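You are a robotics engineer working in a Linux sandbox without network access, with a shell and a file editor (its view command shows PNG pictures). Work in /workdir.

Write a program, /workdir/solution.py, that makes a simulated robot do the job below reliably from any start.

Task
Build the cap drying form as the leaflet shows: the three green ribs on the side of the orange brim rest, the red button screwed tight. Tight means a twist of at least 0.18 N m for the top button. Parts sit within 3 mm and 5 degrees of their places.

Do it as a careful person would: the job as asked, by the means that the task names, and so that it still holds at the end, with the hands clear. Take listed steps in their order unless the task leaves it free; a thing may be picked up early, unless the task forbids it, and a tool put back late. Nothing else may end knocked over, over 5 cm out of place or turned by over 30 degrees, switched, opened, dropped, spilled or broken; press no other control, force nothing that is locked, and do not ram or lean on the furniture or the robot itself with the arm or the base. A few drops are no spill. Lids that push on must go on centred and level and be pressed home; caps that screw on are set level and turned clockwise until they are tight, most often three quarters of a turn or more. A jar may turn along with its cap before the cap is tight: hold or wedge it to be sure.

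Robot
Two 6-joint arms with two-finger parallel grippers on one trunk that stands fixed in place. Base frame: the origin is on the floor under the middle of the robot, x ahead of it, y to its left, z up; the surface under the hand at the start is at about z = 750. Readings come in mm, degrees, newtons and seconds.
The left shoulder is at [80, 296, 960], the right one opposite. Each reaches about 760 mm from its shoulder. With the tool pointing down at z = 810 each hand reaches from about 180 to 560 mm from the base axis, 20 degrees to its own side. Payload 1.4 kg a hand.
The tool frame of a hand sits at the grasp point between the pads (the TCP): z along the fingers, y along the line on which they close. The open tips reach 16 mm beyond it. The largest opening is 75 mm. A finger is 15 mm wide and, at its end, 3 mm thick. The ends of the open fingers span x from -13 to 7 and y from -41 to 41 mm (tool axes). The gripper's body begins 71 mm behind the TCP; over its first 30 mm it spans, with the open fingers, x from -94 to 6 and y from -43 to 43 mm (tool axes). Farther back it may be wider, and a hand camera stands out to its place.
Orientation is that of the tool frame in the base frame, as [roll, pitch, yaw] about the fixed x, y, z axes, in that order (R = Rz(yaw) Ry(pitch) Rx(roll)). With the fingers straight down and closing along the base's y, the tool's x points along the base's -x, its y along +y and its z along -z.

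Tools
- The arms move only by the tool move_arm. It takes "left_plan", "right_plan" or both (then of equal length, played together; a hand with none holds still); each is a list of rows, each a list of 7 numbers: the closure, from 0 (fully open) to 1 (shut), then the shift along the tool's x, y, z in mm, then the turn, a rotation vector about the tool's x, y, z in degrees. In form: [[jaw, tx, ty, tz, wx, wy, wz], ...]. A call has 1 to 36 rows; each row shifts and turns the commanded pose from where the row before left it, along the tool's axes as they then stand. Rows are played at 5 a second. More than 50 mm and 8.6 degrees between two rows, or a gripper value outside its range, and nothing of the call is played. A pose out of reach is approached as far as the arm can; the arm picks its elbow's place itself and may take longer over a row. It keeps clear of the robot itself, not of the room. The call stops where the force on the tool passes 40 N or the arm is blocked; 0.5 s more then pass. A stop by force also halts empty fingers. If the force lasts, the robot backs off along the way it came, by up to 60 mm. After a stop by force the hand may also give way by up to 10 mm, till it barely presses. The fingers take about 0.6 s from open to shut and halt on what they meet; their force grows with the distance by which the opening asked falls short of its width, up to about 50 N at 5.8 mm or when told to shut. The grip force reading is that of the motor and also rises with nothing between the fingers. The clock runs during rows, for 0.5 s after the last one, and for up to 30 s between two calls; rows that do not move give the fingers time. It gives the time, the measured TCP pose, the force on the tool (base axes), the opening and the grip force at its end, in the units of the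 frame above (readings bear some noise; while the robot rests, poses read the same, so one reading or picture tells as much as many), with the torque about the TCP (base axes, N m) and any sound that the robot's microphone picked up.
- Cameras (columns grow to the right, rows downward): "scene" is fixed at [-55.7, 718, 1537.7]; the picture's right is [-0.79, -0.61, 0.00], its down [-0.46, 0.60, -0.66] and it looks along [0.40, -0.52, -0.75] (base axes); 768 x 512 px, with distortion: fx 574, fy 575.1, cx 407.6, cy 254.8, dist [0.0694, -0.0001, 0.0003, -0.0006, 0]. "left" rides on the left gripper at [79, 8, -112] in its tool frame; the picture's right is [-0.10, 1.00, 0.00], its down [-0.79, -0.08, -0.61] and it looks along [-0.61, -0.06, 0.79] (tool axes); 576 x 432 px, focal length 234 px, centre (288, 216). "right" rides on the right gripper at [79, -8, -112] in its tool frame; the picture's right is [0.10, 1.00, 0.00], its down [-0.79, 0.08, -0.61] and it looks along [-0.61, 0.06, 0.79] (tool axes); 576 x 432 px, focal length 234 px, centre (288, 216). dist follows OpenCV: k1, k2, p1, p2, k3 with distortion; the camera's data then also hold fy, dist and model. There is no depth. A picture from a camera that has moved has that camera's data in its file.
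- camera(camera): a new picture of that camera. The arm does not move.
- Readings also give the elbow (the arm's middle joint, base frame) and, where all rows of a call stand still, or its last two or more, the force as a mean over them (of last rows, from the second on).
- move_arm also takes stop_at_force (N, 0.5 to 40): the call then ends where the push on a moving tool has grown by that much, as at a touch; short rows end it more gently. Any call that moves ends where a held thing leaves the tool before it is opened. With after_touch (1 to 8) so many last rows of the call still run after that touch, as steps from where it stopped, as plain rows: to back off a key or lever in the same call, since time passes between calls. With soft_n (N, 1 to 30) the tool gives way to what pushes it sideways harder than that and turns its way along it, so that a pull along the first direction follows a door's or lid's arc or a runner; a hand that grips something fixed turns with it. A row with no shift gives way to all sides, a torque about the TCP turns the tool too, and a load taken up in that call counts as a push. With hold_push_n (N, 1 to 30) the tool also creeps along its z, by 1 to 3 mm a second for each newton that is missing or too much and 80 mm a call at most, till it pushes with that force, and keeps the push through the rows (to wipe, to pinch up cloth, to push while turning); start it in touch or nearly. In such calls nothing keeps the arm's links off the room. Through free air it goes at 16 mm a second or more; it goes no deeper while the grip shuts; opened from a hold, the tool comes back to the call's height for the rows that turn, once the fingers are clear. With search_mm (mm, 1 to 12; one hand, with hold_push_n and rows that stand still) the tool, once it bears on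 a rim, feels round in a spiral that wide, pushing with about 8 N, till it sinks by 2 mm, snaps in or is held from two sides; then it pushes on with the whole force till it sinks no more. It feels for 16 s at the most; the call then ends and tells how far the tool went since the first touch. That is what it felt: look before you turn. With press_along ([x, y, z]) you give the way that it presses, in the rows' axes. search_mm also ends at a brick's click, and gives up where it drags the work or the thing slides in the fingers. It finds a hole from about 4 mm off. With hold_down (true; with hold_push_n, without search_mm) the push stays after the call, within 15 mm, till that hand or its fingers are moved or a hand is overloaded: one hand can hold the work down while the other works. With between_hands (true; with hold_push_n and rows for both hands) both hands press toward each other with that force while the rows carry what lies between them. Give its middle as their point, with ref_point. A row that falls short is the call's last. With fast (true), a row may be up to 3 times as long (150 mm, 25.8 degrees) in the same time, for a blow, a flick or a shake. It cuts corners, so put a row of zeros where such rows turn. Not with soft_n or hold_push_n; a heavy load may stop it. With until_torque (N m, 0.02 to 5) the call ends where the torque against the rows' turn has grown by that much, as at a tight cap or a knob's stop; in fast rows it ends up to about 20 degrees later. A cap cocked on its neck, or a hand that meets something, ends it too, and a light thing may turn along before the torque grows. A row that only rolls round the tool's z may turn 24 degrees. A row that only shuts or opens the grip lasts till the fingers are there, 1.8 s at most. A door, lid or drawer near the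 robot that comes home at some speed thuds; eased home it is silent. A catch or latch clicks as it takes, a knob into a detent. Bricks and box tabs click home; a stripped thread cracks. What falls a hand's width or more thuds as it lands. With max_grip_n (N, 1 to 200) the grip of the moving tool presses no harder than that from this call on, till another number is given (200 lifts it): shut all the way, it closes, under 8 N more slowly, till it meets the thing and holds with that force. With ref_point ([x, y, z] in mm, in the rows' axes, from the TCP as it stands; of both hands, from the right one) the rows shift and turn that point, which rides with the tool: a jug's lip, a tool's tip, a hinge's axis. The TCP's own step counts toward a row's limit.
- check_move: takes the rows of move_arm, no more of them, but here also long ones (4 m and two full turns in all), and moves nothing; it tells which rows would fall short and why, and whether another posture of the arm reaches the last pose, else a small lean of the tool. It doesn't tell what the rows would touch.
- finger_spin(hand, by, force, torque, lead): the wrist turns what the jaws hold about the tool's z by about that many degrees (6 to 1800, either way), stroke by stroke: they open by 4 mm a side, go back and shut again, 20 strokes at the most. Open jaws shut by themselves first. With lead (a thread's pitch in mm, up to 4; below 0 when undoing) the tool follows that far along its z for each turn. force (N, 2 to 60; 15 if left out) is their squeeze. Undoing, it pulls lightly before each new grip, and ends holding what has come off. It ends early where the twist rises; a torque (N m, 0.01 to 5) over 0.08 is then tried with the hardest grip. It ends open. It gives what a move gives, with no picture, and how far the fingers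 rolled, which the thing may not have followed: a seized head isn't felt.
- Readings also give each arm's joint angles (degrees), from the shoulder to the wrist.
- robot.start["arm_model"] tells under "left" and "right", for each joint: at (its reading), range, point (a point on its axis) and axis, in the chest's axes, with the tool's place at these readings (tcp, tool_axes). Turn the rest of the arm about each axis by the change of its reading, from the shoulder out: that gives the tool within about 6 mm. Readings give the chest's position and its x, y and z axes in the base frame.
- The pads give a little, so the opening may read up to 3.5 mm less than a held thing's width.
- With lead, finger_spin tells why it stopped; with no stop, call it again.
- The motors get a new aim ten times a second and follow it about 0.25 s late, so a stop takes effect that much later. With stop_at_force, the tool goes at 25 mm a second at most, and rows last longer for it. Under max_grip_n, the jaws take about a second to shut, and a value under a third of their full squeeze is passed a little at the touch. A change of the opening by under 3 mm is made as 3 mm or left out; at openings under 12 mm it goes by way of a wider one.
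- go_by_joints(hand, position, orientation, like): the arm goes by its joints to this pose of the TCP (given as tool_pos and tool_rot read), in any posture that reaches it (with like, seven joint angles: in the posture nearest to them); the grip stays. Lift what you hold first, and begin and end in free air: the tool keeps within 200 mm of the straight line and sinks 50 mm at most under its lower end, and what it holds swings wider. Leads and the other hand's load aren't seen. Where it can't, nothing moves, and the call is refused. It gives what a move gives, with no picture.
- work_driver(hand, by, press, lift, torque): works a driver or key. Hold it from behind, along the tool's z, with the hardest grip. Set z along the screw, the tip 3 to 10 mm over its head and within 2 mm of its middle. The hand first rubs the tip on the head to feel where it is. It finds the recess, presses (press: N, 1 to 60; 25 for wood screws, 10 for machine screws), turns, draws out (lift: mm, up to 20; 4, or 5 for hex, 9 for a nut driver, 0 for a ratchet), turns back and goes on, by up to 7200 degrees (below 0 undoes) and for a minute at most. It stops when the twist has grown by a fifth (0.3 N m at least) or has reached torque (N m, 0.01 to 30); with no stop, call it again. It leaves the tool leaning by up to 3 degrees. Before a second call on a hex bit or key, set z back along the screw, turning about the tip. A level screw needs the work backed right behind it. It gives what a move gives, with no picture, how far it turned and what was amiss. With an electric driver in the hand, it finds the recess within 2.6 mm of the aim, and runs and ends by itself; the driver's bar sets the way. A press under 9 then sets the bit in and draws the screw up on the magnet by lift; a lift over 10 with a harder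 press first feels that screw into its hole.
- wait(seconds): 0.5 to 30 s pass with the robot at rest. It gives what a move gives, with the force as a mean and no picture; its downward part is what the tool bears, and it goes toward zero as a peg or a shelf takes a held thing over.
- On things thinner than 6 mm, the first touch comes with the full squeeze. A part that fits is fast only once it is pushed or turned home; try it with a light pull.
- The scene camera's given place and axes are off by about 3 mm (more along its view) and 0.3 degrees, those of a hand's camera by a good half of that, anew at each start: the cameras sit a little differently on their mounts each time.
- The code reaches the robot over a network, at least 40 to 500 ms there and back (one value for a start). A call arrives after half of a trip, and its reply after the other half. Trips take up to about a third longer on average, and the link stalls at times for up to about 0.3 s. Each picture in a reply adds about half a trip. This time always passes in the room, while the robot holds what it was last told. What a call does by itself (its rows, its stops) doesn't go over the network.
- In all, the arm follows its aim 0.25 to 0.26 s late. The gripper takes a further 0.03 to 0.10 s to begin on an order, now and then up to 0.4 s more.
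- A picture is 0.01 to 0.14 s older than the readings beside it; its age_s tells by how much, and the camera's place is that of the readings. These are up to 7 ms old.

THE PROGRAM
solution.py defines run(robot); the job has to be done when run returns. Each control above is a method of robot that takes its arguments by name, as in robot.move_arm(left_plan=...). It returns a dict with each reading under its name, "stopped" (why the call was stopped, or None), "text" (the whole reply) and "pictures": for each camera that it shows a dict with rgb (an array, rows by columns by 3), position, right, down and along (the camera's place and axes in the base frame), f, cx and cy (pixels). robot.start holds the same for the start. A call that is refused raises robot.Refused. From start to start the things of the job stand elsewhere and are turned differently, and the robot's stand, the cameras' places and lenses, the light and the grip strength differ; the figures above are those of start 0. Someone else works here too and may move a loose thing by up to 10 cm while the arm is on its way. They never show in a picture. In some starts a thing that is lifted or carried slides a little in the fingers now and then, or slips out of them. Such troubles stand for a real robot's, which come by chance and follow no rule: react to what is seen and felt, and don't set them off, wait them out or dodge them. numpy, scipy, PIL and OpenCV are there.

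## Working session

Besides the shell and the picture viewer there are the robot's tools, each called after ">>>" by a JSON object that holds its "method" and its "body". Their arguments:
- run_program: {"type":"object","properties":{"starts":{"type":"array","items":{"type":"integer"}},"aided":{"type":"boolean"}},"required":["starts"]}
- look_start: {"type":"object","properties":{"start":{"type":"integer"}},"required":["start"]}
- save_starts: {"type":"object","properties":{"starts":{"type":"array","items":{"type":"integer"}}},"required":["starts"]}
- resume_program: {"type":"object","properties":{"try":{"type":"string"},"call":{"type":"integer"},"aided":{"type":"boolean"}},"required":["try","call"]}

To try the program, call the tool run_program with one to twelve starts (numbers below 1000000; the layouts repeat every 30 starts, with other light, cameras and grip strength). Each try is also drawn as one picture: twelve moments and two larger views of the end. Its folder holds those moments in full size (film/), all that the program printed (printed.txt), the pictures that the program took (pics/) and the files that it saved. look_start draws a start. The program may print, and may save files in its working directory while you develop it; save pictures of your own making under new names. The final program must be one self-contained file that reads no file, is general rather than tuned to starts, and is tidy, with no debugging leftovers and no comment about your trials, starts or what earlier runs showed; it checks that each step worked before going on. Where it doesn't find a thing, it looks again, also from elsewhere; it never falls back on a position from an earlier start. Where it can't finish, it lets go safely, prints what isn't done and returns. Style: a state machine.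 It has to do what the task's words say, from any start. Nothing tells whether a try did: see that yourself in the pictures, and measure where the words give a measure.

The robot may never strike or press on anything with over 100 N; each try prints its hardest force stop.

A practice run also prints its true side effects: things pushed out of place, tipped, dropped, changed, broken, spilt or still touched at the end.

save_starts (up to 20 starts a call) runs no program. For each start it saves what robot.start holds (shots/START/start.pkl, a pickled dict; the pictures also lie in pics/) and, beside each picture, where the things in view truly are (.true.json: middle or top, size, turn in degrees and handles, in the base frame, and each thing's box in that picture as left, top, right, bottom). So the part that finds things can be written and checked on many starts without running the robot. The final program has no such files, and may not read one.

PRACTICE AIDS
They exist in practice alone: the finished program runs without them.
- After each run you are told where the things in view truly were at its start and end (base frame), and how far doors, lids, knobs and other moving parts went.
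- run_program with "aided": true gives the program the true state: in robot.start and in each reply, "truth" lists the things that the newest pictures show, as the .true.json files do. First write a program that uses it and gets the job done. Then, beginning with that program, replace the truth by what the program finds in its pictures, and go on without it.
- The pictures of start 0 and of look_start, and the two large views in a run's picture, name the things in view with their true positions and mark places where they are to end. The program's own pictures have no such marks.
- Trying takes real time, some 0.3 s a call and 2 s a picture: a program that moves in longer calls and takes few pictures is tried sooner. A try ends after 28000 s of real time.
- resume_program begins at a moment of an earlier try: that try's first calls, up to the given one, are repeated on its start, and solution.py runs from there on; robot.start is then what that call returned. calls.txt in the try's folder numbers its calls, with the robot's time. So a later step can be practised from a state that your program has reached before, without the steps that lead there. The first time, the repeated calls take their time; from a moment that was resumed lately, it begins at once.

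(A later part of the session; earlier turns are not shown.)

```bash
cd /workdir && cat src/70_job.py
```

```text
# ---------------------------------------------------------------- the job

THINGS = ['board', 'plate', 'brim', 'foot', 'sleeve', 'disc', 'collar', 'button'] + RIBS
STEPS = ['sleeve', 'brim', 'collar', 'plate', 'green', 'yellow', 'disc', 'button']
STATIONS = [(380, -70), (520, -20), (450, 200), (430, 420), (260, 360), (560, 320), (560, 100), (560, -200), (340, -200),
            (330, 110), (240, 500), (240, 220), (380, 560), (660, 0), (230, 0)]
OVERLOOKS = [((66, 56, 76, 46), (0, 25, -25)), ((76, 86, 96), (0, 25, -25, 60, -60))]  # camera's dips and turns
RACK_SHIFTS = [tr(0, 45 * k, 0) for k in (0, 1, -1)]
SEARCH_RADII = [0, 0, 0.7, 1.2, 1.2, 2, 2, 3]
THREAD_PITCH, LIGHT_GRIP, HARDEST_GRIP = 1.25, 12, 200
TIGHT_PEAK, TIGHT_MEAN = 0.35, 0.28  # N m: the twist asked for, plus what joint friction adds to one reading or to many
MAX_TROUBLES, MAX_MOVES, MAX_DRAGS, MAX_STROKES, MAX_VIEWS = 8, 20, 6, 30, 9
FREE = 99.0


class Lost(Trouble):
    """A thing is not where it was believed to be."""

    def __init__(self, name):
        super().__init__(f'the {name} is not where it was')
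        self.name = name


def opening(name):
    """The point of a part that meets its place first."""
    return np.array([TAB_MIDDLE, 0, -TAB_LENGTH] if is_rib(name) else [0., 0, 0])


class Job:
    """The state machine. Each state is a method that returns the next one."""

    def __init__(self, robot):
        self.robot, self.world = robot, World(robot.start)
        self.eyes = Eyes(robot, self.world)
        self.arms = {hand: Arm(robot, self.world, hand) for hand in SIDE}
        self.lenses = {hand: Picture(hand, robot.start['pictures'][hand]) for hand in SIDE}
        self.move, self.placed, self.inspected, self.drags, self.strokes = None, {}, False, 0, 0
        self.troubles, self.failed, self.moves = collections.Counter(), collections.Counter(), collections.Counter()
        self.trouble = None
        # Things to be found: where to look first, which are in doubt, where lost ones were last and which seats
        # they may be in, and what rides on them.
        self.clues, self.doubted, self.strayed, self.seats = [], set(), {}, {}
        self.riders = {'board': [(name, 'board', holder) for name, holder in zip(RIBS, HOLDERS)]}

    def run(self, state):
        while state:
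            try:
                state = state()
            except Trouble as trouble:
                self.trouble = str(trouble)
                if isinstance(trouble, Lost):
                    self.doubted.add(trouble.name)
                    self.clues.append(self.middle(trouble.name))
                if self.move:
                    self.failed[grip_key(*self.move[1:4])] += 1
                self.troubles[len(self.placed)] += 1
                state = self.recover if self.troubles[len(self.placed)] <= MAX_TROUBLES else self.give_up

    # ------------------------------------------------------------ finding the things

    def begin(self):
        for arm in self.arms.values():
            arm.send([arm.joints - [0, 12, 0, 0, 0, 0]])
            arm.anchor()
        for arm in self.arms.values():
            arm.park()
        return self.survey

    def middle(self, name):
        return apply(self.world.pose(name), self.world.shape[name].points.mean(0))

    def held(self):
        return next((name for name, parent in self.world.parent.items() if parent in SIDE), None)

    def look(self, hand, *names):
        """Takes a picture with a hand's camera. Returns the fits of the named things."""
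        return self.eyes.update(self.eyes.picture(hand), names)

    def sight(self, hand, name):
        """Looks at a thing that should be before the hand. Returns the picture, or None if the thing is hidden."""
        picture = self.eyes.picture(hand)
        fit = self.eyes.update(picture, ['plate'] * (self.world.parent[name] == 'plate') + [name])[-1]
        if fit and not good(fit):
            raise Lost(name)
        return fit and picture

    def overlook(self, point, hands=None, distances=(360, 410, 460, 510, 300)):
        """A picture of a place on the table from above, or None if no hand gets there."""
        busy = self.world.parent.get(self.held())
        for hand in hands or sorted(SIDE, key=lambda hand: SIDE[hand] * (120 - point[1]) + 300 * (hand == busy)):
            room = Room(self.world, hand, ignore=[OTHER[hand]])
            for q in itertools.chain(*(viewpoints(room, np.r_[point[:2], BOARD_Z], distances, depressions, turns_, (20,))
                                       for depressions, turns_ in OVERLOOKS)):
                self.arms[OTHER[hand]].park()
                self.arms[hand].travel(q)
                return self.eyes.picture(hand)
        return None

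    def observe(self, hand, point, names, doubt):
        """Brings a free hand's camera to where it tells most about these things."""
        for q in best_viewpoints(self.world, self.lenses[hand], point, names, doubt)[:4]:
            if Room(self.world, hand).path(self.arms[hand].joints, q):
                return self.arms[hand].travel(q)

    def lose(self, name):
        """Forgets where a thing is, but not what rides on it."""
        world = self.world
        riders = [part for part in THINGS if part in world.parent and part != name
                  and name in (world.parent[part], world.holder(part))]
        if riders:
            self.riders[name] = [(part, world.parent[part], inv(world.pose(name)) @ world.pose(part)) for part in riders]
        if world.parent[name] in SIDE and self.move and self.move.parent:
            self.seats[name] = self.move.parent, self.move.seat
        elif world.parent[name] in world.parent:
            self.seats[name] = world.parent[name], world.base[name]
        self.clues.append(self.middle(name))
        self.strayed[name] = self.middle(name)
        self.placed.pop(name, None)
        world.forget(name)

    def missing(self, names=THINGS[:-len(RIBS)]):
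        riding = [part for riders in self.riders.values() for part, _, _ in riders]
        return [name for name in names if name not in self.world.parent and name not in riding]

    def check_things(self, picture):
        """Follows the loose and the doubted things in a picture, and forgets those that are gone."""
        world = self.world
        for name in sorted(THINGS, key=lambda name: world.parent.get(name) is not None):
            if name in world.parent and (world.parent[name] is None or name in self.doubted - {self.held()}):
                if name == 'board' and name in self.riders:
                    self.eyes.reconsider(picture, name, RACK_SHIFTS, sideways(name, 2, 0.5))
                elif world.parent[name] is None:
                    world.loosen(name, sideways(name, 1.5, 0.5))
                fit, = self.eyes.update(picture, [name])
                if good(fit):
                    self.doubted.discard(name)
                    if name in SQUARE_PARTS and 'brim' not in self.placed or name == 'plate' and name not in self.placed:
                        self.eyes.tell_turn(picture, name)
                elif fit or name in self.doubted:
                    self.doubted.discard(name)
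                    self.lose(name)

    def find_seated(self, picture, name):
        """Looks for a lost part in the seat that it had or was on its way to. Returns whether it is there."""
        world, (parent, seat) = self.world, self.seats.get(name, (None, None))
        if parent in world.parent:
            world.put(name, world.pose(parent) @ seat, [2, 2, 3, 3, 3, 3], parent)
            fit = world.fit(picture, name)
            if merit(fit) > 0.6:
                world.accept(fit)
                return True
            world.forget(name)
        return False

    def find(self, picture, name):
        shape = Shape().include(shape_of(name), np.eye(4))
        for part, _, T in self.riders.get(name, []):
            shape.include(shape_of(part), T)
        poses, spread = resting_poses(name, name in self.strayed)
        if len(shape.solids) > len(shape_of(name).solids) and name == 'foot':
            poses = [poses[0] @ rz(angle) for angle in range(0, 360, 8)]
        if self.eyes.search(picture, name, poses, spread, shape) and (name in ('board', 'foot', 'plate') or name in self.strayed):
            self.clues.append(self.middle(name))

    def survey(self):
        """Looks round until everything is found."""
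        world, stations = self.world, itertools.cycle(STATIONS)
        for count in range(2 * len(STATIONS)):
            if not self.clues and not self.missing():
                break
            if count == 8:
                self.strayed.update(dict.fromkeys(self.missing()))
            if self.clues and not (self.missing() and count < 4 and not (self.strayed or self.doubted)):
                place = self.clues.pop()
            else:
                place = next(stations)
            picture = self.overlook(place)
            if picture:
                self.check_things(picture)
                for name in self.missing(THINGS):
                    if not self.find_seated(picture, name) and not is_rib(name):
                        self.find(picture, name)
        if self.missing():
            raise Trouble('not found: ' + ', '.join(self.missing()))
        for name, riders in self.riders.items():
            world.shape[name] = shape_of(name)
            for part, parent, T in riders:
                world.put(part, world.pose(name) @ T, [0.6, 0.3, 0.2, 0.5, 0.3, 0.5], parent)
        self.riders, self.doubted = {}, set()
        return self.seek_rib if self.missing(RIBS) else self.plan

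    def fresh_look(self, points, views):
        """A picture of these points from a side that the views don't cover, or None if no hand gets there."""
        for hand, q in fresh_viewpoints(self.world, self.lenses, points, views)[:5]:
            with contextlib.suppress(Trouble):
                self.arms[OTHER[hand]].park()
                self.arms[hand].travel(q)
                return self.eyes.picture(hand)
        return None

    def seek_rib(self):
        """Looks where a rib was lost, from one side after another, until a pose of it fits all that was seen."""
        world, name, views, T = self.world, self.missing(RIBS)[0], [], None
        place = self.strayed[name]
        for count in range(MAX_VIEWS):
            around = at_height(grid(90 + 12 * count, 20) + place[:2], BOARD_Z + 15)
            picture = self.fresh_look(around if T is None or count % 3 == 1 else apply(T, body_of(name)), views)
            if not picture:
                break
            self.check_things(picture)
            if self.missing() or self.find_seated(picture, name):
                return self.survey
            views.insert(0, View(world, picture, name))
            fit, T, spread = max((fit_views(views[:5], name, guess) for guess in silhouette_poses(views[:5], name, place)),
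                                 key=lambda entry: entry[0], default=(0, None, None))
            if fit > SURE_VIEWS and len(views) > 2:
                seats = [('board', seat) for seat in HOLDERS] + [('plate', seat) for seat in SLOTS]
                world.put(name, T, spread + 1, next((parent for parent, seat in seats if np.abs(
                    to_vec(inv(world.pose(parent) @ seat) @ T)).max() < 8), None))
                return self.survey
        raise Trouble(f'not found: {name}')

    # ------------------------------------------------------------ deciding what to do next

    def rib_slots(self, colour):
        """The slots that ribs of a colour belong in: the green ones face the brim rest."""
        ahead = yaw(self.world.pose('brim')) - yaw(self.world.pose('plate'))
        return [k for k in range(8) if (abs(wrap(45 * k - ahead)) < 67) == (colour == 'green')]

    def to_do(self, step):
        """The parts of a step of the leaflet that are not yet in their places."""
        if not is_rib(step):
            return [] if step in self.placed else [step]
        slots = self.rib_slots(step) if {'brim', 'plate'} <= set(self.placed) & set(self.world.parent) else []
        return [name for name in RIBS if kind(name) == step and self.placed.get(name) not in slots]

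    def plan_rib(self, colour):
        """The next move of a rib. One that is on its way comes first; if it is in its slot, it is only pressed home."""
        world = self.world
        ribs = [name for name in self.to_do(colour) if not has_fallen(world, name)]
        if not ribs:
            return None
        slots = {k: None for k in range(8) if k not in self.placed.values()}
        targets = [k for k in self.rib_slots(colour) if k in slots]
        begun = [name for name in ribs if world.parent[name] in (*SIDE, 'plate') and name not in self.placed][:1]
        planner = RibPlanner(world, (begun or ribs)[0], self.failed)
        if not begun:
            slots.update({k: name for name, k in self.placed.items() if kind(name) == colour and name not in ribs})
        elif not self.held():
            own = [k for k in slots if np.abs(to_vec(inv(world.pose('plate') @ SLOTS[k]) @ world.pose(begun[0]))).max() < 8]
            move = own and planner.next_move(begun, own, dict.fromkeys(own))
            if move:
                return move._replace(way_in=None)
        return planner.next_move(begun or ribs, targets, slots) or self.held() and planner.next_move(begun, list(slots), slots)

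    def plan_part(self, step):
        """How a part gets onto the post, if need be by way of a free spot; or further down, if it is on the post."""
        world, name = self.world, self.held() or step
        if has_fallen(world, name):
            return None
        falls = gentle_falls(world, name) if self.moves[name] < 2 and not self.held() else []
        for thorough in (False, True):
            ways = grips(world, name, self.failed, thorough)
            for fall in falls + [math.inf] if ways else []:
                move = name == step and plan_stacking(world, name, ways, fall)
                if world.parent[name] == 'foot':
                    move = move and move._replace(way_in=None)
                else:
                    move = move or plan_parking(world, name, ways, fall)
                if move:
                    return move
        return self.held() and plan_parking(world, name, ways)

    def onward(self, name):
        slots = [k for k in range(8) if k not in self.placed.values()]
        return onward_grips(self.world, name, {k: MOVE_COST * (k not in self.rib_slots(kind(name))) for k in slots})

    def options(self, step):
        """Moves, each with the state that begins it, in the order in which they are preferred.
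        A fallen rib that can't be taken yet has to wait until the ribs round it are gone."""
        world, held = self.world, self.held()
        if held:
            grip, = grips(world, held, self.failed)
            if not by_edges(held, grip.grasp):
                yield self.plan_rib(kind(held)) if is_rib(held) else self.plan_part(step), self.carry
< truncated lines 287-477 >
...eras)
            if np.abs(self.offset() - [0, 0, height, 0, 0, 0]).max() < 1:
                break

    def watch(self, cameras):
        """Looks at the held part and its place."""
        move = self.move
        self.world.loosen(move.name, [0.2, 0, 0.2, 0, 0.3, 0], self.arms[move.hand].pose)
        fits = [self.look(camera, move.parent, move.name)[0] for camera in cameras]
        if any(fits) and not any(map(good, fits)):
            raise Lost(self.world.holder(move.parent))

    def align(self):
        world, move = self.world, self.move
        cameras = [move.hand]
        self.watch(cameras)
        if self.misfit(world) > 0.55:
            cameras.append(OTHER[move.hand])
            point = (world.pose(move.parent) @ move.seat @ tr(opening(move.name) + [0, 0, self.gate()]))[:3, 3]
            self.observe(cameras[1], point, [move.name, move.parent], self.misfit)
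            self.watch(cameras[::-1])
        if move.seat[2, 3] < SHOULDER and not is_rib(move.name):
            self.hover(STUD_TOP + 6 - move.seat[2, 3], cameras, 1)
        self.hover(self.gate() + 4, cameras, 3)
        return self.insert

    def press(self, shift, radius=0.0):
        """Aims the held part at this shift from its seat, and then round a circle about that."""
        arm, twist = self.arms[self.move.hand], radius * (self.move.name in ('brim', 'plate'))
        round_ = [tr(shift + radius * unit(angle)) @ rz(twist * unit(1.5 * angle)[1]) for angle in range(0, 720, 45)]
        arm.guide(arm.line(self.target(tr(shift)), 4)
                  + arm.readings([self.target(T) for T in (round_ if radius else []) + [tr(shift)]]), trust=0)

    def insert(self):
        """Feels the part into its place, leading its aim sideways against what the soft joints let it miss."""
        name, gate, lead, radii = self.move.name, self.gate(), np.zeros(2), list(SEARCH_RADII)
        while self.offset()[2] > max(gate - 7, 1.5):
            before = self.offset()[2]
            self.press(np.r_[lead, min(before, gate) - (3 if name == 'button' else 5)], radii[0] * (name != 'button'))
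            offset = self.offset()
            lead -= 0.7 * offset[:2]
            if name == 'button' and (np.hypot(*offset[:2]) < 1 or len(radii) < 5):
                break
            if offset[2] > min(before, gate + 0.5) - 2 or name == 'button':
                if not radii[1:]:
                    raise Trouble(f'the {name} does not go on')
                radii.pop(0)
                self.press(np.r_[lead, offset[2] + 1])
        return self.start_thread if name == 'button' else self.lower

    def lower(self):
        move, stalls = self.move, 0
        while stalls < 3:
            before = self.offset()[2]
            self.press(np.r_[0, 0, max(before - 40, move.lift or -3)], 0.7 * stalls)
            if self.offset()[2] < move.lift + (4 if move.lift else 0.8):
                break
            stalls += self.offset()[2] > before - 1
        if self.offset()[2] > move.lift + 8:
            raise Trouble(f'the {move.name} sticks on its way down')
        return self.release

    def release(self):
        world, move = self.world, self.move
        arm = self.arms[move.hand]
        self.arms[OTHER[move.hand]].park()
        arm.relax()
        arm.jaws(GRIP_WIDTH[kind(move.name)] + (10 if is_rib(move.name) else 16))
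        seat = world.pose(move.parent) @ move.seat
        if move.parent == 'board':
            world.put(move.name, seat, [4, 4, 1, 0.3, 0.3, 3])
            self.eyes.votes.pop(move.name, None)
        else:
            world.put(move.name, seat, [0.7, 0.7, 2, 1.5, 1.5, 1], move.parent)
        self.withdraw(arm)
        return self.plan if move.parent == 'board' else self.verify

    def verify(self):
        """Checks that the part sits in its place, from elsewhere if it isn't well seen from here."""
        world, move = self.world, self.move
        name, hand = move.name, move.hand

        def doubt(belief):
            return math.sqrt(belief.doubt(name, move.parent, belief.pose(name))[2, 2])

        if not good(self.look(hand, move.parent, name)[1]) or doubt(world) > 0.9:
            self.observe(hand, self.middle(name), [move.parent, name], doubt)
            picture = self.eyes.picture(hand)
            if not good(self.eyes.update(picture, [move.parent, name])[1]):
                self.eyes.reconsider(picture, name, [tr(0, 0, up) for up in np.arange(0, move.lift + 20, 6)], [0, 0, 3, 1, 1, 0])
                if not good(*self.eyes.update(picture, [name])):
                    raise Lost(name)
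        offset = self.offset()
        if not -4 < offset[2] < 2 or np.hypot(offset[3], offset[4]) > 4:
            raise Trouble(f'the {name} is not fully down')
        seat = world.pose(move.parent) @ move.seat
        world.confine(name, move.parent, seat, seat, [0.4, 0.3, 0.5, 0.5, 0.5, 1])
        self.placed[name], self.inspected = move.slot, False
        return self.plan

    def inspect(self):
        """Looks the form over with both hands' cameras. A rib that has got out of its place is to be set anew."""
        world, seen = self.world, set()
        parts = [name for name in self.placed if name in RIBS + ['disc', 'button']]
        for name in parts:
            world.loosen(name, [0.7, 0.7, 1.5, 2.5, 1.5, 0])
        for hand in SIDE:
            picture = self.overlook(self.middle('plate'), [hand], (400, 350, 450, 500))
            if picture:
                fits = self.eyes.update(picture, ['plate', *parts])[1:]
                seen.update(name for name, fit in zip(parts, fits) if good(fit) or fit is None)
        self.inspected = True
        for name in set(parts) & set(RIBS):
            seat = world.pose('plate') @ SLOTS[self.placed[name]]
            off, doubt = to_vec(inv(seat) @ world.pose(name)), 1.5 * np.sqrt(np.diag(world.doubt(name, 'plate', seat)))
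            if off[2] > 2 + doubt[2] or (np.abs(off) > 3.5 + doubt)[3:5].any():
                del self.placed[name]
        if seen and set(parts) - seen:
            self.doubted.update(set(parts) - seen)
            self.clues.append(self.middle('plate'))
            return self.survey
        return self.plan

    # ------------------------------------------------------------ a part that has fallen over

    def approach(self):
        """Brings the open hand before a part that doesn't stand. Returns by how much that seems to have moved."""
        world, move = self.world, self.move
        arm, planned = self.arms[move.hand], self.grasp_pose()
        arm.jaws(grip_width(move.name, move.grasp) + SPARE_OPENING)
        arm.travel_to(self.grasp_pose(APPROACH))
        world.loosen(move.name, np.ones(6), planned)
        self.sight(move.hand, move.name)
        return np.abs(to_vec(inv(planned) @ self.grasp_pose())).max()

    def seize(self):
        """Takes a part that doesn't stand. If its ends are alike, the one nearer to the hand becomes its top."""
        world, move = self.world, self.move
        self.take(APPROACH / 2)
        T = self.arms[move.hand].pose
        world.confine(move.name, move.hand, T @ inv(move.grasp), T, [FREE, 0.7, FREE, 1.5, FREE, 1.5])
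        if move.name in END_FOR_END and move.grasp[2, :3] @ [0.5, 0, 1] > 0:
            world.rebase(move.name, move.hand, END_FOR_END[move.name])

    def rescue(self):
        arm = self.arms[self.move.hand]
        self.arms[OTHER[arm.hand]].park()
        if self.approach() > 5:
            return self.plan
        self.seize()
        self.withdraw(arm)
        return self.check_hold

    def check_hold(self):
        world, name, arm = self.world, self.move.name, self.arms[self.move.hand]
        world.loosen(name, [1, 0.3, 1, 1, 4, 1], arm.pose)
        self.look(arm.hand, name)
        if self.slipped(name):
            raise Trouble(f'the {name} has slipped')
        return self.plan

    def offer(self):
        """Holds a part out to the other hand."""
        world, move = self.world, self.move
        giver = self.arms[OTHER[move.hand]]
        self.arms[move.hand].park()
        giver.travel_to(move.seat @ inv(world.pose(move.name)) @ giver.pose)
        world.loosen(move.name, [0.7, 0, 0.7, 0, 3, 0], giver.pose)
        self.look(giver.hand, move.name)
        return self.take_over

    def take_over(self):
        giver = self.arms[OTHER[self.move.hand]]
        self.approach()
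        self.seize()
        giver.jaws(self.world.width[giver.hand] + SPARE_OPENING)
        self.withdraw(giver)
        return self.check_hold

    # ------------------------------------------------------------ the button

    def swing(self, T, step):
        """Poses from T on round the post, as far as the hand gets, following the thread when turning clockwise."""
        foot, room, poses = self.world.pose('foot'), empty_room(self.world, self.move.hand, 42, ['disc', 'button']), [T]
        for angle in step * np.arange(1, 175 // abs(step) + 1):
            pose = foot @ tr(0, 0, THREAD_PITCH * min(angle, 0) / 360) @ rz(angle) @ inv(foot) @ T
            if strain(room, tr(0, 0, 4) @ pose) == math.inf:
                break
            poses.append(pose)
        return poses

    def start_thread(self):
        """Turns the button onto the stud, and makes sure by a light pull that the thread has caught."""
        world, move = self.world, self.move
        arm = self.arms[move.hand]
        self.arms[OTHER[move.hand]].park()
        path = arm.readings(self.swing(self.target(tr(0, 0, self.offset()[2])), -3))
        arm.guide([q + arm.lead(q, [0, 0, -2]) for q in path], trust=0)
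        T = arm.pose
        arm.slide(tr(0, 0, 8) @ T, trust=0)
        if arm.pose[2, 3] > T[2, 3] + 4:
            raise Trouble('the button has not caught the thread')
        arm.slide(T, trust=0)
        return self.regrip

    def regrip(self):
        """Lets go of the button, turns the hand back and takes it again."""
        world, move = self.world, self.move
        arm = self.arms[move.hand]
        self.strokes += 1
        if self.strokes > MAX_STROKES:
            raise Trouble('the button does not get tight')
        arm.relax()
        self.leave_button()
        arm.guide(arm.readings(self.swing(arm.pose, 5)[::-2][::-1]), shaking=False)
        self.look(move.hand, *RIBS, 'disc')
        self.sight(move.hand, 'button')
        seat = world.pose('foot') @ tr(0, 0, SEAT_HEIGHT['button'] + self.offset()[2])
        arm.slide(seat @ rz(heading((inv(seat) @ arm.pose)[:3, 1]) - heading(move.grasp[:3, 1])) @ move.grasp)
        near = self.offset()[2] < 1.8 or self.strokes > 0.7 * MAX_STROKES
        self.close_on('button', max_grip_n=HARDEST_GRIP if near else LIGHT_GRIP)
        return self.tighten if near else self.screw

    def leave_button(self):
        """Opens the jaws, leaving the button on the thread."""
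        world = self.world
        self.arms[self.move.hand].jaws(42)
        world.rebase('button', 'foot')
        world.loosen('button', [1, 1, 1, 1, 1, 0])
        foot = world.pose('foot')
        upright = foot @ tr(0, 0, SEAT_HEIGHT['button'] + self.offset()[2]) @ rz(yaw(world.pose('button')) - yaw(foot))
        world.confine('button', 'foot', upright, upright, [0.3, 0.3, FREE, 0.5, 0.5, FREE])

    def screw(self):
        """One clockwise stroke with a light grip, which slips if the button gets down."""
        arm = self.arms[self.move.hand]
        arm.jaws(0, max_grip_n=LIGHT_GRIP)
        arm.follow([q + arm.bias for q in arm.readings(self.swing(arm.pose, -5))])
        return self.regrip

    def tighten(self):
        """One clockwise stroke with the hardest grip, step by step, that ends where the button resists enough."""
        arm, twists = self.arms[self.move.hand], []
        for q in arm.readings(self.swing(arm.pose, -3)):
            arm.follow([q + arm.bias])
            twists.append(arm.twist)
            if sum(twist > TIGHT_PEAK for twist in twists) >= 2 or sum(twists[-8:]) / 8 > TIGHT_MEAN:
                return self.leave_form
        return self.regrip

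    def leave_form(self):
        arm = self.arms[self.move.hand]
        arm.relax()
        self.leave_button()
        back, on = self.swing(arm.pose, 5), self.swing(arm.pose, -5)
        arm.guide(arm.readings(max(back, on, key=len)[:abs(len(back) - len(on)) // 2 + 1]))
        self.withdraw(arm)
        self.look(arm.hand, *RIBS, 'disc', 'button')
        if self.offset()[2] > 3:
            raise Trouble('the button is stuck above its seat')
        self.placed['button'], self.inspected = None, False
        return self.plan

    # ------------------------------------------------------------ trouble, and the end

    def clear(self, arm):
        """Opens an empty hand and takes it away from what is near."""
        with contextlib.suppress(Trouble):
            if arm.opening == 0:
                arm.jaws(self.world.width[arm.hand] + 20)
            if Room(self.world, arm.hand).gap(arm.joints) < 12:
                self.withdraw(arm)

    def recover(self):
        """Gets the hands clear, and has a new look at things."""
        world, move, name = self.world, self.move, self.held()
        if name:
            arm = self.arms[world.parent[name]]
            with contextlib.suppress(Trouble):
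                if self.slipped(name):
                    self.lose(name)
                elif name == 'button' and self.strokes:
                    self.leave_button()
                elif move and move.parent in world.parent and np.hypot(*self.offset()[:2]) < 15:
                    arm.slide(self.target(tr(0, 0, max(self.offset()[2], self.gate() + 4))), trust=0)
                    arm.slide(self.target(tr(0, 0, self.gate() + 18) if move.way_in is None else move.way_in), trust=0.3)
        for arm in self.arms.values():
            if arm.hand not in world.parent.values():
                self.clear(arm)
        if not self.clues and 'foot' in world.parent:
            self.clues.append(self.middle('foot'))
        return self.survey

    def finish(self):
        for arm in self.arms.values():
            arm.park()
        print('The form is built.')

    def give_up(self):
        """Sets down what is held, gets the hands clear and tells what is not done."""
        name = self.held()
        if name and not (name == 'button' and self.strokes):
            with contextlib.suppress(Trouble):
                self.move = plan_parking(self.world, name, grips(self.world, name, self.failed))
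                if self.move:
                    self.carry()
                    self.lower()
        if name:
            self.world.rebase(name, None)
        for arm in self.arms.values():
            self.clear(arm)
            with contextlib.suppress(Trouble):
                arm.park()
        print(f'Stopped: {self.trouble}. Not done:', ', '.join(step for step in STEPS if self.to_do(step)))


def run(robot):
    job = Job(robot)
    job.run(job.begin)
```

```bash
cd /workdir && sed -n 280,482p src/70_job.py
```

```text
        """Moves, each with the state that begins it, in the order in which they are preferred.
        A fallen rib that can't be taken yet has to wait until the ribs round it are gone."""
        world, held = self.world, self.held()
        if held:
            grip, = grips(world, held, self.failed)
            if not by_edges(held, grip.grasp):
                yield self.plan_rib(kind(held)) if is_rib(held) else self.plan_part(step), self.carry
            yield plan_handover(world, held, grip, self.onward(held), self.failed), self.offer
            return
        fallen = [name for name in self.to_do(step) if has_fallen(world, name)]
        for name in fallen:
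            yield plan_rescue(world, name, self.onward(name), self.failed), self.rescue
        yield self.plan_rib(step) if is_rib(step) else self.plan_part(step), self.pick
        if fallen and step == 'green':
            yield from self.options('yellow')

    def plan(self):
        world = self.world
        step = next((step for step in STEPS if self.to_do(step)), None)
        if step in ('disc', None) and not self.inspected and not self.held():
            return self.inspect
        if step is None:
            return self.finish
        astray = np.linalg.norm(world.pose('foot')[:3, 3] - work_spot(world))
        if not self.held() and self.drags < MAX_DRAGS and astray > (30 if self.drags else 0) and plan_drag(world):
            return self.take_post
        for self.move, state in self.options(step):
            if self.move and self.moves[self.move.name] < MAX_MOVES:
                self.moves[self.move.name] += 1
                return state
        self.clues.append(self.middle(self.to_do(step)[0]))
        raise Trouble(f'no way to bring the {step} part to its place')

    # ------------------------------------------------------------ drawing the foot within good reach

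    def take_post(self):
        world = self.world
        self.drags += 1
        self.move = plan_drag(world)
        hand = self.move.hand
        arm = self.arms[hand]
        self.arms[OTHER[hand]].park()
        arm.jaws(55)
        for back in (70, 50):
            arm.travel_to(world.pose('foot') @ self.move.grasp @ tr(0, 0, -back))
            picture = self.sight(hand, 'foot')
            if picture and 'brim' not in self.placed:
                self.eyes.tell_turn(picture, 'foot')
            self.move = plan_drag(world, [hand], square=True)
            if not self.move:
                raise Trouble('the post is out of reach')
        arm.travel_to(world.pose('foot') @ self.move.grasp @ tr(0, 0, -45))
        for back in (22, 0):
            self.sight(hand, 'foot')
            arm.slide(world.pose('foot') @ self.move.grasp @ tr(0, 0, -back))
        if not 9 < arm.jaws(0, max_grip_n=HARDEST_GRIP) < 18:
            raise Lost('foot')
        return self.drag

    def drag(self):
        world, move = self.world, self.move
        arm = self.arms[move.hand]
        level = arm.pose[2, 3]
        for _ in range(6):
            end = move.seat @ move.grasp
            end[2, 3] = arm.pose[2, 3]
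            way = (end - arm.pose)[:3, 3]
            if np.linalg.norm(way) < 15 and abs(to_vec(end @ inv(arm.pose))[5]) < 6 or end[2, 3] > level + 20:
                break
            path = [arm.joints] * 3 + arm.line(blend(arm.pose, end, min(1, 60 / np.linalg.norm(way))), 6, arm.pose)
            force = FOOT_DRAG * normalised(way) + [0, 0, FOOT_PULL]
            arm.follow([q + arm.bias + share * arm.lead(q, force) for share, q in itertools.zip_longest(
                [0, 0.5] + [1] * len(path) + [0.7, 0.3, 0], path, fillvalue=path[-1])])
        arm.relax()
        held = arm.pose @ inv(move.grasp)
        T = tr(*apply(held, [0, 0, move.grasp[2, 3]])[:2], TABLE_Z) @ rz(heading(held[:3, 1]) - 90)
        world.put('foot', T, [15, 15, 0.3, 0.1, 0.1, 5])
        world.confine('foot', move.hand, T, T @ tr(0, 0, move.grasp[2, 3]) @ rz(yaw(move.grasp)), [12, 1.5, FREE, FREE, FREE, 1])
        self.eyes.votes.pop('foot', None)
        arm.jaws(45)
        self.look(move.hand, 'foot')
        self.withdraw(arm, 55)
        self.sight(move.hand, 'foot')
        return self.plan

    # ------------------------------------------------------------ bringing a part to its place

    def grasp_pose(self, before=0.0):
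        """The tool pose of the grasp, or so far before it: above a part that stands, otherwise along the fingers."""
        T = self.world.pose(self.move.name) @ self.move.grasp
        return tr(0, 0, before) @ T if self.move.parent else T @ tr(0, 0, -before)

    def target(self, offset):
        """The tool pose that brings the held part to this offset from its seat."""
        world, move = self.world, self.move
        return world.pose(move.parent) @ move.seat @ offset @ inv(world.pose(move.name)) @ world.pose(move.hand)

    def offset(self):
        """How the part's opening lies off its place: shift (mm) and turn (degrees)."""
        world, move = self.world, self.move
        at = tr(opening(move.name))
        return to_vec(inv(world.pose(move.parent) @ move.seat @ at) @ world.pose(move.name) @ at)

    def misfit(self, world):
        """The doubt, in millimetres, about where the part's opening is relative to its place."""
        name = self.move.name
        cover = world.doubt(name, self.move.parent, world.pose(name) @ tr(opening(name)))
        weights = [0.5 if is_rib(name) else 1, 1, 0.3, 0.3, 0.3, 0.2 if PERIOD.get(kind(name), 360) else 0]
        return math.sqrt(np.diag(cover) @ np.square(weights))

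    def gate(self):
        """How far over its seat the held part is when it begins to go in."""
        move = self.move
        if is_rib(move.name):
            return TAB_LENGTH
        return (STUD_TOP if move.name in ('disc', 'button') else SHOULDER) - move.seat[2, 3]

    def close_on(self, name, **options):
        """Shuts the jaws on a part; it moves with the hand from then on."""
        world, move = self.world, self.move
        arm = self.arms[move.hand]
        if abs(arm.jaws(0, **options) + 1 - grip_width(name, move.grasp)) > 3.5:
            raise Lost(name)
        world.rebase(name, move.hand)
        self.placed.pop(name, None)

    def slipped(self, name):
        grip, = grips(self.world, name, self.failed)
        return abs(self.world.width[grip.hand] + 1 - grip_width(name, grip.grasp)) > 4

    def withdraw(self, arm, distance=45):
        """Takes a hand away from what is near it, the way that leaves it most room."""
        room, T = Room(self.world, arm.hand), arm.pose
        ways = [normalised(np.array([0, 0, up]) - back * T[:3, 2]) for up, back in ((1, 0), (1, 1), (0, 1), (-0.4, 1))]

        paths = [list(itertools.takewhile(lambda q: joint_margin(q) > 2, (
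            self.world.reading_for(arm.hand, tr(way * length) @ T) for length in np.linspace(0, distance, 7)))) for way in ways]
        arm.guide(max(paths, key=lambda path: sum(room.gap(q, 20) for q in path[1:])) or [arm.joints])

    def take(self, halfway):
        """Brings the open hand the rest of the way to its grasp, guided by its camera, and shuts it on the part."""
        arm, name = self.arms[self.move.hand], self.move.name
        arm.slide(self.grasp_pose(halfway))
        self.sight(arm.hand, name)
        for _ in range(2):
            arm.slide(self.grasp_pose(), trust=0.3)
            self.look(arm.hand, name)
            if np.abs(to_vec(inv(arm.pose) @ self.grasp_pose())).max() < 1.2:
                break
        if np.linalg.norm((arm.pose - self.grasp_pose())[:3, 3]) > 7:
            raise Trouble(f'the hand does not get down to the {name}')
        self.close_on(name, max_grip_n=HARDEST_GRIP)
        self.world.loosen(name, [0.4, 2, 0.4, 3, 1, 3], arm.pose)

    def pick(self):
        world, move = self.world, self.move
        arm, name = self.arms[move.hand], move.name
        self.arms[OTHER[move.hand]].park()
        arm.jaws(wide_open(name))
        arm.travel_to(self.grasp_pose(rise(name)))
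        world.loosen(name, sideways(name, 1.5, 1))
        picture = self.sight(move.hand, name)
        if not picture:
            picture = self.overlook(self.middle(name), [move.hand], (230, 280, 340, 400))
            if not (picture and good(*self.eyes.update(picture, [name]))):
                raise Lost(name)
            arm.travel_to(self.grasp_pose(rise(name)))
        if name == 'plate' and self.eyes.tell_turn(picture, name):
            return self.plan
        self.take(rise(name) / 2)
        world.confine(name, move.hand, arm.pose @ inv(move.grasp), arm.pose, [FREE, 0.15, FREE, 0.3, FREE, 0.3])
        if move.way_in is None:
            return self.screw if name == 'button' else self.lower
        arm.slide(tr(0, 0, 32) @ arm.pose)
        return self.carry

    def carry(self):
        world, move = self.world, self.move
        arm = self.arms[move.hand]
        self.strokes = 0
        self.arms[OTHER[move.hand]].park()
        self.look(move.hand, move.name)
        arm.travel_to(self.target(move.way_in))
        if self.slipped(move.name):
            raise Trouble(f'the {move.name} has slipped')
        world.loosen(move.name, [0.7, 0, 0.7, 0, 1.5, 0], arm.pose)
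        if move.parent == 'board':
            self.look(move.hand, move.name, 'board')
            return self.lower
        world.loosen(move.parent, [0.2, 0.2, 0, 0.2, 0.2, 0.5] if is_rib(move.name) else sideways('foot', 0.3, 0.2))
        return self.align

    def hover(self, height, cameras, rounds):
        """Holds the part this far over its seat, as exactly as these cameras tell."""
        move = self.move
        for _ in range(rounds):
            self.arms[move.hand].slide(self.target(tr(0, 0, height)))
            self.watch(cameras)
            if np.abs(self.offset() - [0, 0, height, 0, 0, 0]).max() < 1:
                break

    def watch(self, cameras):
        """Looks at the held part and its place."""
```

```bash
cd /workdir && cat src/57_fallen.py src/66_rescue.py src/67_views.py
```

```text
# ---------------------------------------------------------------- finding a rib that has fallen and may lie in any way

FALL_REACH, SURE_VIEWS = 220, 0.61


class View:
    """A picture in which a rib is looked for, with what was believed when it was taken."""

    def __init__(self, world, picture, name):
        self.world, self.picture, self.camera = world.twin(), picture, world.camera(picture)[0]
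        bodies = world.occluders() + [('leaflet', world.pose('board'), KEEP_OUT[0], 0)]
        points = picture.on_level(self.camera, np.indices(picture.size).T.reshape(-1, 2), TABLE_Z)
        bare = visible(picture, self.camera, points, [body for body in bodies if body[0] != 'board'])
        alone = visible(picture, self.camera, points, [(*body[:3], 2.5) for body in bodies if kind(body[0]) in (kind(name), 'leaflet')])
        shown = cv2.erode(picture.mask(PAINTS.index(kind(name))), None).ravel()
        evidence = shown * alone - (1 - shown) * np.maximum(bare, 0.15)
        self.evidence = cv2.GaussianBlur(np.float32(evidence).reshape(picture.size[::-1]), (0, 0), 1.5)

    def support(self, points):
        """1 for points where the rib's paint shows and nothing known explains it, -1 where it surely isn't."""
        pixels = self.picture.project(apply(inv(self.camera), points))
        return self.picture.sample(self.evidence, pixels) * self.picture.inside(pixels)


def silhouette_poses(views, name, place):
    """The poses of a rib near a place, the likeliest first, that fill the patches of its paint in these views."""
    random, middle = np.random.default_rng(0), shape_of(name).middle
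    body = grid(130, 5)
    body = apply(ry(25) @ UPRIGHT, np.c_[body, np.resize([-3, 3], len(body))])
    body = body[np.min([solid.distance(body) for solid in shape_of(name).solids], 0) < 0.5] - middle

    def rate(turns_, centres):
        R = turns_.as_matrix()
        points = body @ R.transpose(0, 2, 1) + centres[:, None]
        scores = -0.02 * (TABLE_Z - points[..., 2].min(1)).clip(0)
        for view in views:
            sight = (view.camera[:3, 3] - centres) / np.linalg.norm(view.camera[:3, 3] - np.r_[place[:2], TABLE_Z])
            area = (0.1 + np.abs((R[:, :, 1] * normalised(sight)).sum(1))) / (sight * sight).sum(1)
            scores += area * view.support(points).mean(1)
        return scores

    spots = np.array([at_height(grid(FALL_REACH, 8) + place[:2], TABLE_Z + up) for up in range(3, 150, 6)])
    spots = spots.reshape(-1, 3)[np.argsort(-sum(view.support(spots) for view in views).ravel())[:300]]
    turns_, centres = Rotation.random(9000, random), np.resize(spots, (9000, 3))
    best = np.argsort(-rate(turns_, centres))[:120]
    for step in np.geomspace(12, 0.7, 24):
        parents = np.repeat(best, 16)
        change = random.normal(0, step, (len(parents), 6)) * (np.arange(len(parents)) % 16 > 0)[:, None]
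        turns_, centres = Rotation.from_rotvec(1.5 * change[:, 3:], True) * turns_[parents], centres[parents] + change[:, :3] / 2
        scores = rate(turns_, centres)
        best = scores.reshape(-1, 16).argmax(1) + 16 * np.arange(len(best))
    return distinct((from_vec(np.r_[centres[k], turns_[k].as_rotvec(True)]) @ tr(-middle)
                     for k in sorted(best, key=lambda k: -scores[k]) if scores[k] > max(0.8 * scores.max(), 0.1)), 10)


def fit_views(views, name, T):
    """Fits a rib to one view after the other. Returns how well it fits them, its pose and the doubt about that."""
    cover, fits = None, []
    for view in views:
        twin = view.world.twin()
        twin.put(name, T, np.zeros(6))
        block = twin.block[name]
        if cover is None:
            twin.loosen(name, [4, 4, 4, 5, 5, 5], tr(apply(T, shape_of(name).middle)))
        else:
            twin.P[block, block] = cover
        fit = twin.fit(view.picture, name, near=True)
        if good(fit):
            twin.accept(fit)
        fits += [fit] if fit else []
        T, cover = twin.pose(name), twin.P[block, block]
    return sum(merit(fit) * fit.count for fit in fits) / (10 + sum(fit.count for fit in fits)), T, np.sqrt(np.diag(cover))


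# ---------------------------------------------------------------- taking up what has fallen over

RIB_SLANT = math.degrees(math.atan2(22.5, 65.9))
# Lines along which the jaws can close on a rib's edges: middle (x, z), slant and length.
EDGE_LINES = {'green': (54.0, 47.2, RIB_SLANT, 57.4), 'yellow': (55.0, 36.5, RIB_SLANT, 52.2), 'tab': (TAB_MIDDLE, -9.5, 0, 30.0)}
END_FOR_END = {name: tr(0, 0, height) @ rx(180) for name, height in (('sleeve', 49.5), ('collar', 15.5), ('disc', 9.6))}
MEETING_POINTS = [(330, -40, 1030), (390, 20, 1090), (420, -100, 1000), (310, 40, 1130)]
APPROACH, SPARE_OPENING, DETOUR_COST = 45.0, 18.0, 100.0


def has_fallen(world, name):
    return world.parent[name] is None and (is_rib(name) or lean(world.pose(name)) > 30)


def by_edges(name, grasp):
    return is_rib(name) and abs(grasp[1, 1]) < 0.5


def grip_width(name, grasp):
    if by_edges(name, grasp):
        return EDGE_LINES['tab' if grasp[2, 3] < 10 else kind(name)][3]
    return GRIP_WIDTH[kind(name)]


def face_grasps(name):
    """Grasps of a rib's faces from all round its outline."""
    solid, steps = shape_of(name).solids[0], np.arange(70)
    for azimuth, tilt, aside in itertools.product((0, 180), range(0, 360, 15), (-18, 0, 18)):
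        T = tool([52, 0, 42], azimuth, tilt) @ tr(aside, 0, 0)
        depth = (solid.distance(T[:3, 3] - np.outer(steps, T[:3, 2])) < 0).sum()
        yield abs(aside) / 18, T @ tr(0, 0, 12 - depth)


def edge_grasps(name):
    """Grasps of a rib's edges from either side, with the fingertips level with its far face or beyond that."""
    for line, aside in ((kind(name), 0), (kind(name), 14), (kind(name), -14), ('tab', 0)):
        x, z, slant, _ = EDGE_LINES[line]
        for side, turn_, tilt, beyond in itertools.product((90, -90), (90, -90), range(-45, 61, 15), (2.5, 7)):
            frame = tr(x, 0, z) @ ry(-slant) @ tr(0, 0, aside) @ rx(side) @ rz(turn_)
            point = [1 - 16 * unit(tilt)[1], 0, unit(abs(tilt)) @ [16, 7 if tilt > 0 else 5, 0] - beyond]
            yield 2 + abs(aside) / 14 + 3 * (line == 'tab') + (1 + abs(tilt) / 15) * 2.5 / beyond, frame @ tool(point, 0, tilt)


def any_grasps(name):
    """(cost, tool pose in the part's frame) for a part that may lie in any way."""
    if is_rib(name):
        return [*face_grasps(name), *edge_grasps(name)]
    heights = shape_of(name).middle[2] + np.array([0, -13, 13] if name == 'sleeve' else [0])
    return [(7 / beyond, tool([0, 0, height], azimuth, tilt) @ tr(0, 0, beyond - 16)) for height, azimuth, tilt, beyond
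            in itertools.product(heights, range(0, 360, 90 if name in ('brim', 'plate') else 10), range(0, 360, 15), (7, 3))]


def approach_strain(room, name, pose, grasp, need):
    """How awkward it is to come to a grasp along the fingers."""
    room.equip(min(grip_width(name, grasp) + SPARE_OPENING, MAX_OPENING))
    T = pose @ grasp
    return total_strain(room, [(T @ tr(0, 0, -back), least) for back, least in ((3, need), (20, need), (APPROACH, 2 * need))])


def onward_grips(world, name, slots):
    """The usual grips of a part, each with the cost of bringing the part on with it. Slots come with their own costs."""
    if is_rib(name):
        planner = RibPlanner(world, name, collections.Counter())
        costs = np.min([planner.places(slot, name).min(2) + cost for slot, cost in slots.items()], 0)
        return ([Grip(cost + more, hand, grasp) for hand, row in zip(SIDE, costs) for (cost, grasp), more in zip(grasps(name), row)
                 if more < math.inf]
                + [Grip(DETOUR_COST + grasp[2, 3], hand, grasp) for hand in SIDE for _, grasp in face_grasps(name) if grasp[2, 3] < 22])
    found = []
    for hand, (cost, grasp) in itertools.product(SIDE, grasps(name)):
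        move = plan_stacking(world, name, [Grip(cost, hand, grasp)], math.inf)
        found += [Grip(move.cost if move else DETOUR_COST, hand, end @ S @ grasp) for S in symmetries(name, 45)
                  for end in (np.eye(4), END_FOR_END.get(name, np.eye(4)))]
    return found


def hands_apart(name, giver, taker):
    """How far a hand that takes a part over keeps from the one that holds it."""
    solids = hand_solids(taker.hand, grip_width(name, taker.grasp) + SPARE_OPENING)
    points = apply(inv(giver.grasp) @ taker.grasp, np.vstack([apply(T, cloud_of(solid, 10)) for T, solid in solids]))
    return min(solid.distance(apply(inv(T), points)).min() for T, solid in hand_solids(giver.hand, grip_width(name, giver.grasp)))


def plan_handover(world, name, giver, onward, failed):
    """The best way for the other hand to take over a part that is held with the grip giver; or None.
    The move's seat is where the part is held out."""
    hand, side, options = OTHER[giver.hand], SIDE[giver.hand], []
    offers = [tool(point, -side * azimuth, tilt) @ rz(roll) for point, azimuth, tilt, roll
              in itertools.product(MEETING_POINTS, (0, 30, 60, 90), (0, 25, 50, 75, 100), range(-90, 91, 30))]
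    offers = [(cost, T @ inv(giver.grasp)) for T in offers for cost in [contortion(ik(giver.hand, T))] if cost < 3]
    takers = sorted((grip for grip in onward if grip.hand == hand), key=lambda grip: grip.cost)
    apart = ((grip, hands_apart(name, giver, grip)) for grip in takers)
    for grip, gap in itertools.islice(((grip, gap) for grip, gap in apart if gap > 8), 24):
        cost = grip.cost + 100 / gap + 4 * failed[grip_key(name, hand, grip.grasp)]
        options += sorted((Move(cost + more + 2 * contortion(ik(hand, pose @ grip.grasp)), name, hand, grip.grasp, None, pose, None)
                           for more, pose in offers), key=lambda move: move.cost)[:6]
    for move in sorted((move for move in options if move.cost < math.inf), key=lambda move: move.cost):
        twin, T = world.twin(), move.seat @ giver.grasp
        twin.put(name, world.pose(giver.hand) @ inv(giver.grasp), np.zeros(6), giver.hand)
        twin.width[giver.hand] = grip_width(name, giver.grasp)
        if total_strain(Room(twin, giver.hand, [hand]), [(T, 25), (T @ tr(0, 0, -APPROACH), 20)]) < math.inf:
            twin.turn_joints(giver.hand, twin.reading_for(giver.hand, T))
            if approach_strain(Room(twin, hand, load=[]), name, move.seat, move.grasp, 5) < math.inf:
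                return move
    return None


def plan_rescue(world, name, onward, failed):
    """The best way to take up a part that has fallen over, such that the other hand can take it over; or None."""
    pose, found = world.pose(name), []
    for hand in SIDE:
        room = empty_room(world, hand, 0)
        found += [Grip(cost + 4 * failed[grip_key(name, hand, grasp)] + approach_strain(room, name, pose, grasp, 2), hand, grasp)
                  for cost, grasp in any_grasps(name)
                  if (pose @ grasp)[2, 2] < -0.3 and joint_margin(ik(hand, pose @ grasp)) > 0]
    moves = []
    for hand in SIDE:
        for grip in sorted((grip for grip in found if grip.hand == hand and grip.cost < math.inf), key=lambda grip: grip.cost)[:6]:
            after = plan_handover(world, name, grip, onward, failed)
            moves.append(after and Move(grip.cost + after.cost / 10, name, hand, grip.grasp, None, None, None))
    return cheapest(moves)

# ---------------------------------------------------------------- choosing viewpoints

CAMERA_DIP = 52.4


def viewing(world, hand, point, azimuth, depression, distance, off_axis):
    """The tool pose from which the hand's camera sees a point, so far off its axis away from the fingers."""
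    T = tool([0, 0, 0], azimuth, CAMERA_DIP - depression + off_axis)
    eye = np.asarray(point) - apply(rz(azimuth) @ ry(depression), [distance, 0, 0])
    return tr(eye - apply(T, world.mount[hand][:3, 3])) @ T


def viewpoints(room, point, distances, depressions, turns_, off_axes):
    """Joint readings in free room from which the hand's camera faces the point."""
    world, hand = room.world, room.hand
    for distance, depression, turn_, off_axis in itertools.product(distances, depressions, turns_, off_axes):
        T = viewing(world, hand, point, bearing(hand, point) + turn_, depression, distance, off_axis)
        if T[0, 3] > 200 and (T @ world.mount[hand])[0, 3] > 170 and joint_margin(ik(hand, T)) > 0:
            q = world.reading_for(hand, T)
            if joint_margin(q) > 4 and q[2] > 32 and room.gap(q, TRAVEL_GAP) >= TRAVEL_GAP:
                yield q


def best_viewpoints(world, lens, point, names, doubt):
    """Viewpoints for the camera that took the picture lens, in the order of how little doubt they would leave."""
    rated = []
    for q in viewpoints(Room(world, lens.name), point, (190, 250, 330), (0, 15, 35, 55), range(-60, 61, 20), (18, 30)):
        twin = world.twin()
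        twin.turn_joints(lens.name, q)
        twin.foresee(lens, names)
        rated.append((doubt(twin) * (1 + np.abs(q - world.joints[lens.name]).max() / 600), q))
    return [q for _, q in sorted(rated, key=lambda entry: entry[0])]


def fresh_viewpoints(world, lenses, points, views):
    """(hand, joint readings) in the order of how many of the points show from there, on a side not yet viewed."""
    centre, rated = points.mean(0), []
    for hand, lens in lenses.items():
        twin = world.twin()
        twin.turn_joints(OTHER[hand], PARKED[OTHER[hand]])
        for q in viewpoints(Room(twin, hand), centre, (250, 320, 400), (40, 55, 70, 85), range(-60, 61, 30), (22,)):
            twin.turn_joints(hand, q)
            C = twin.camera(lens)[0]
            shown = visible(lens, C, points, twin.occluders()) & lens.inside(lens.project(apply(inv(C), points)))
            sight = C[:3, 3] - centre
            apart = min([0.6] + [np.linalg.norm(normalised(sight) - normalised(view.camera[:3, 3] - centre)) for view in views])
            rated.append((shown.mean() ** 2 * apart / np.linalg.norm(sight), hand, q))
    return [(hand, q) for _, hand, q in sorted(rated, key=lambda entry: -entry[0])]
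```

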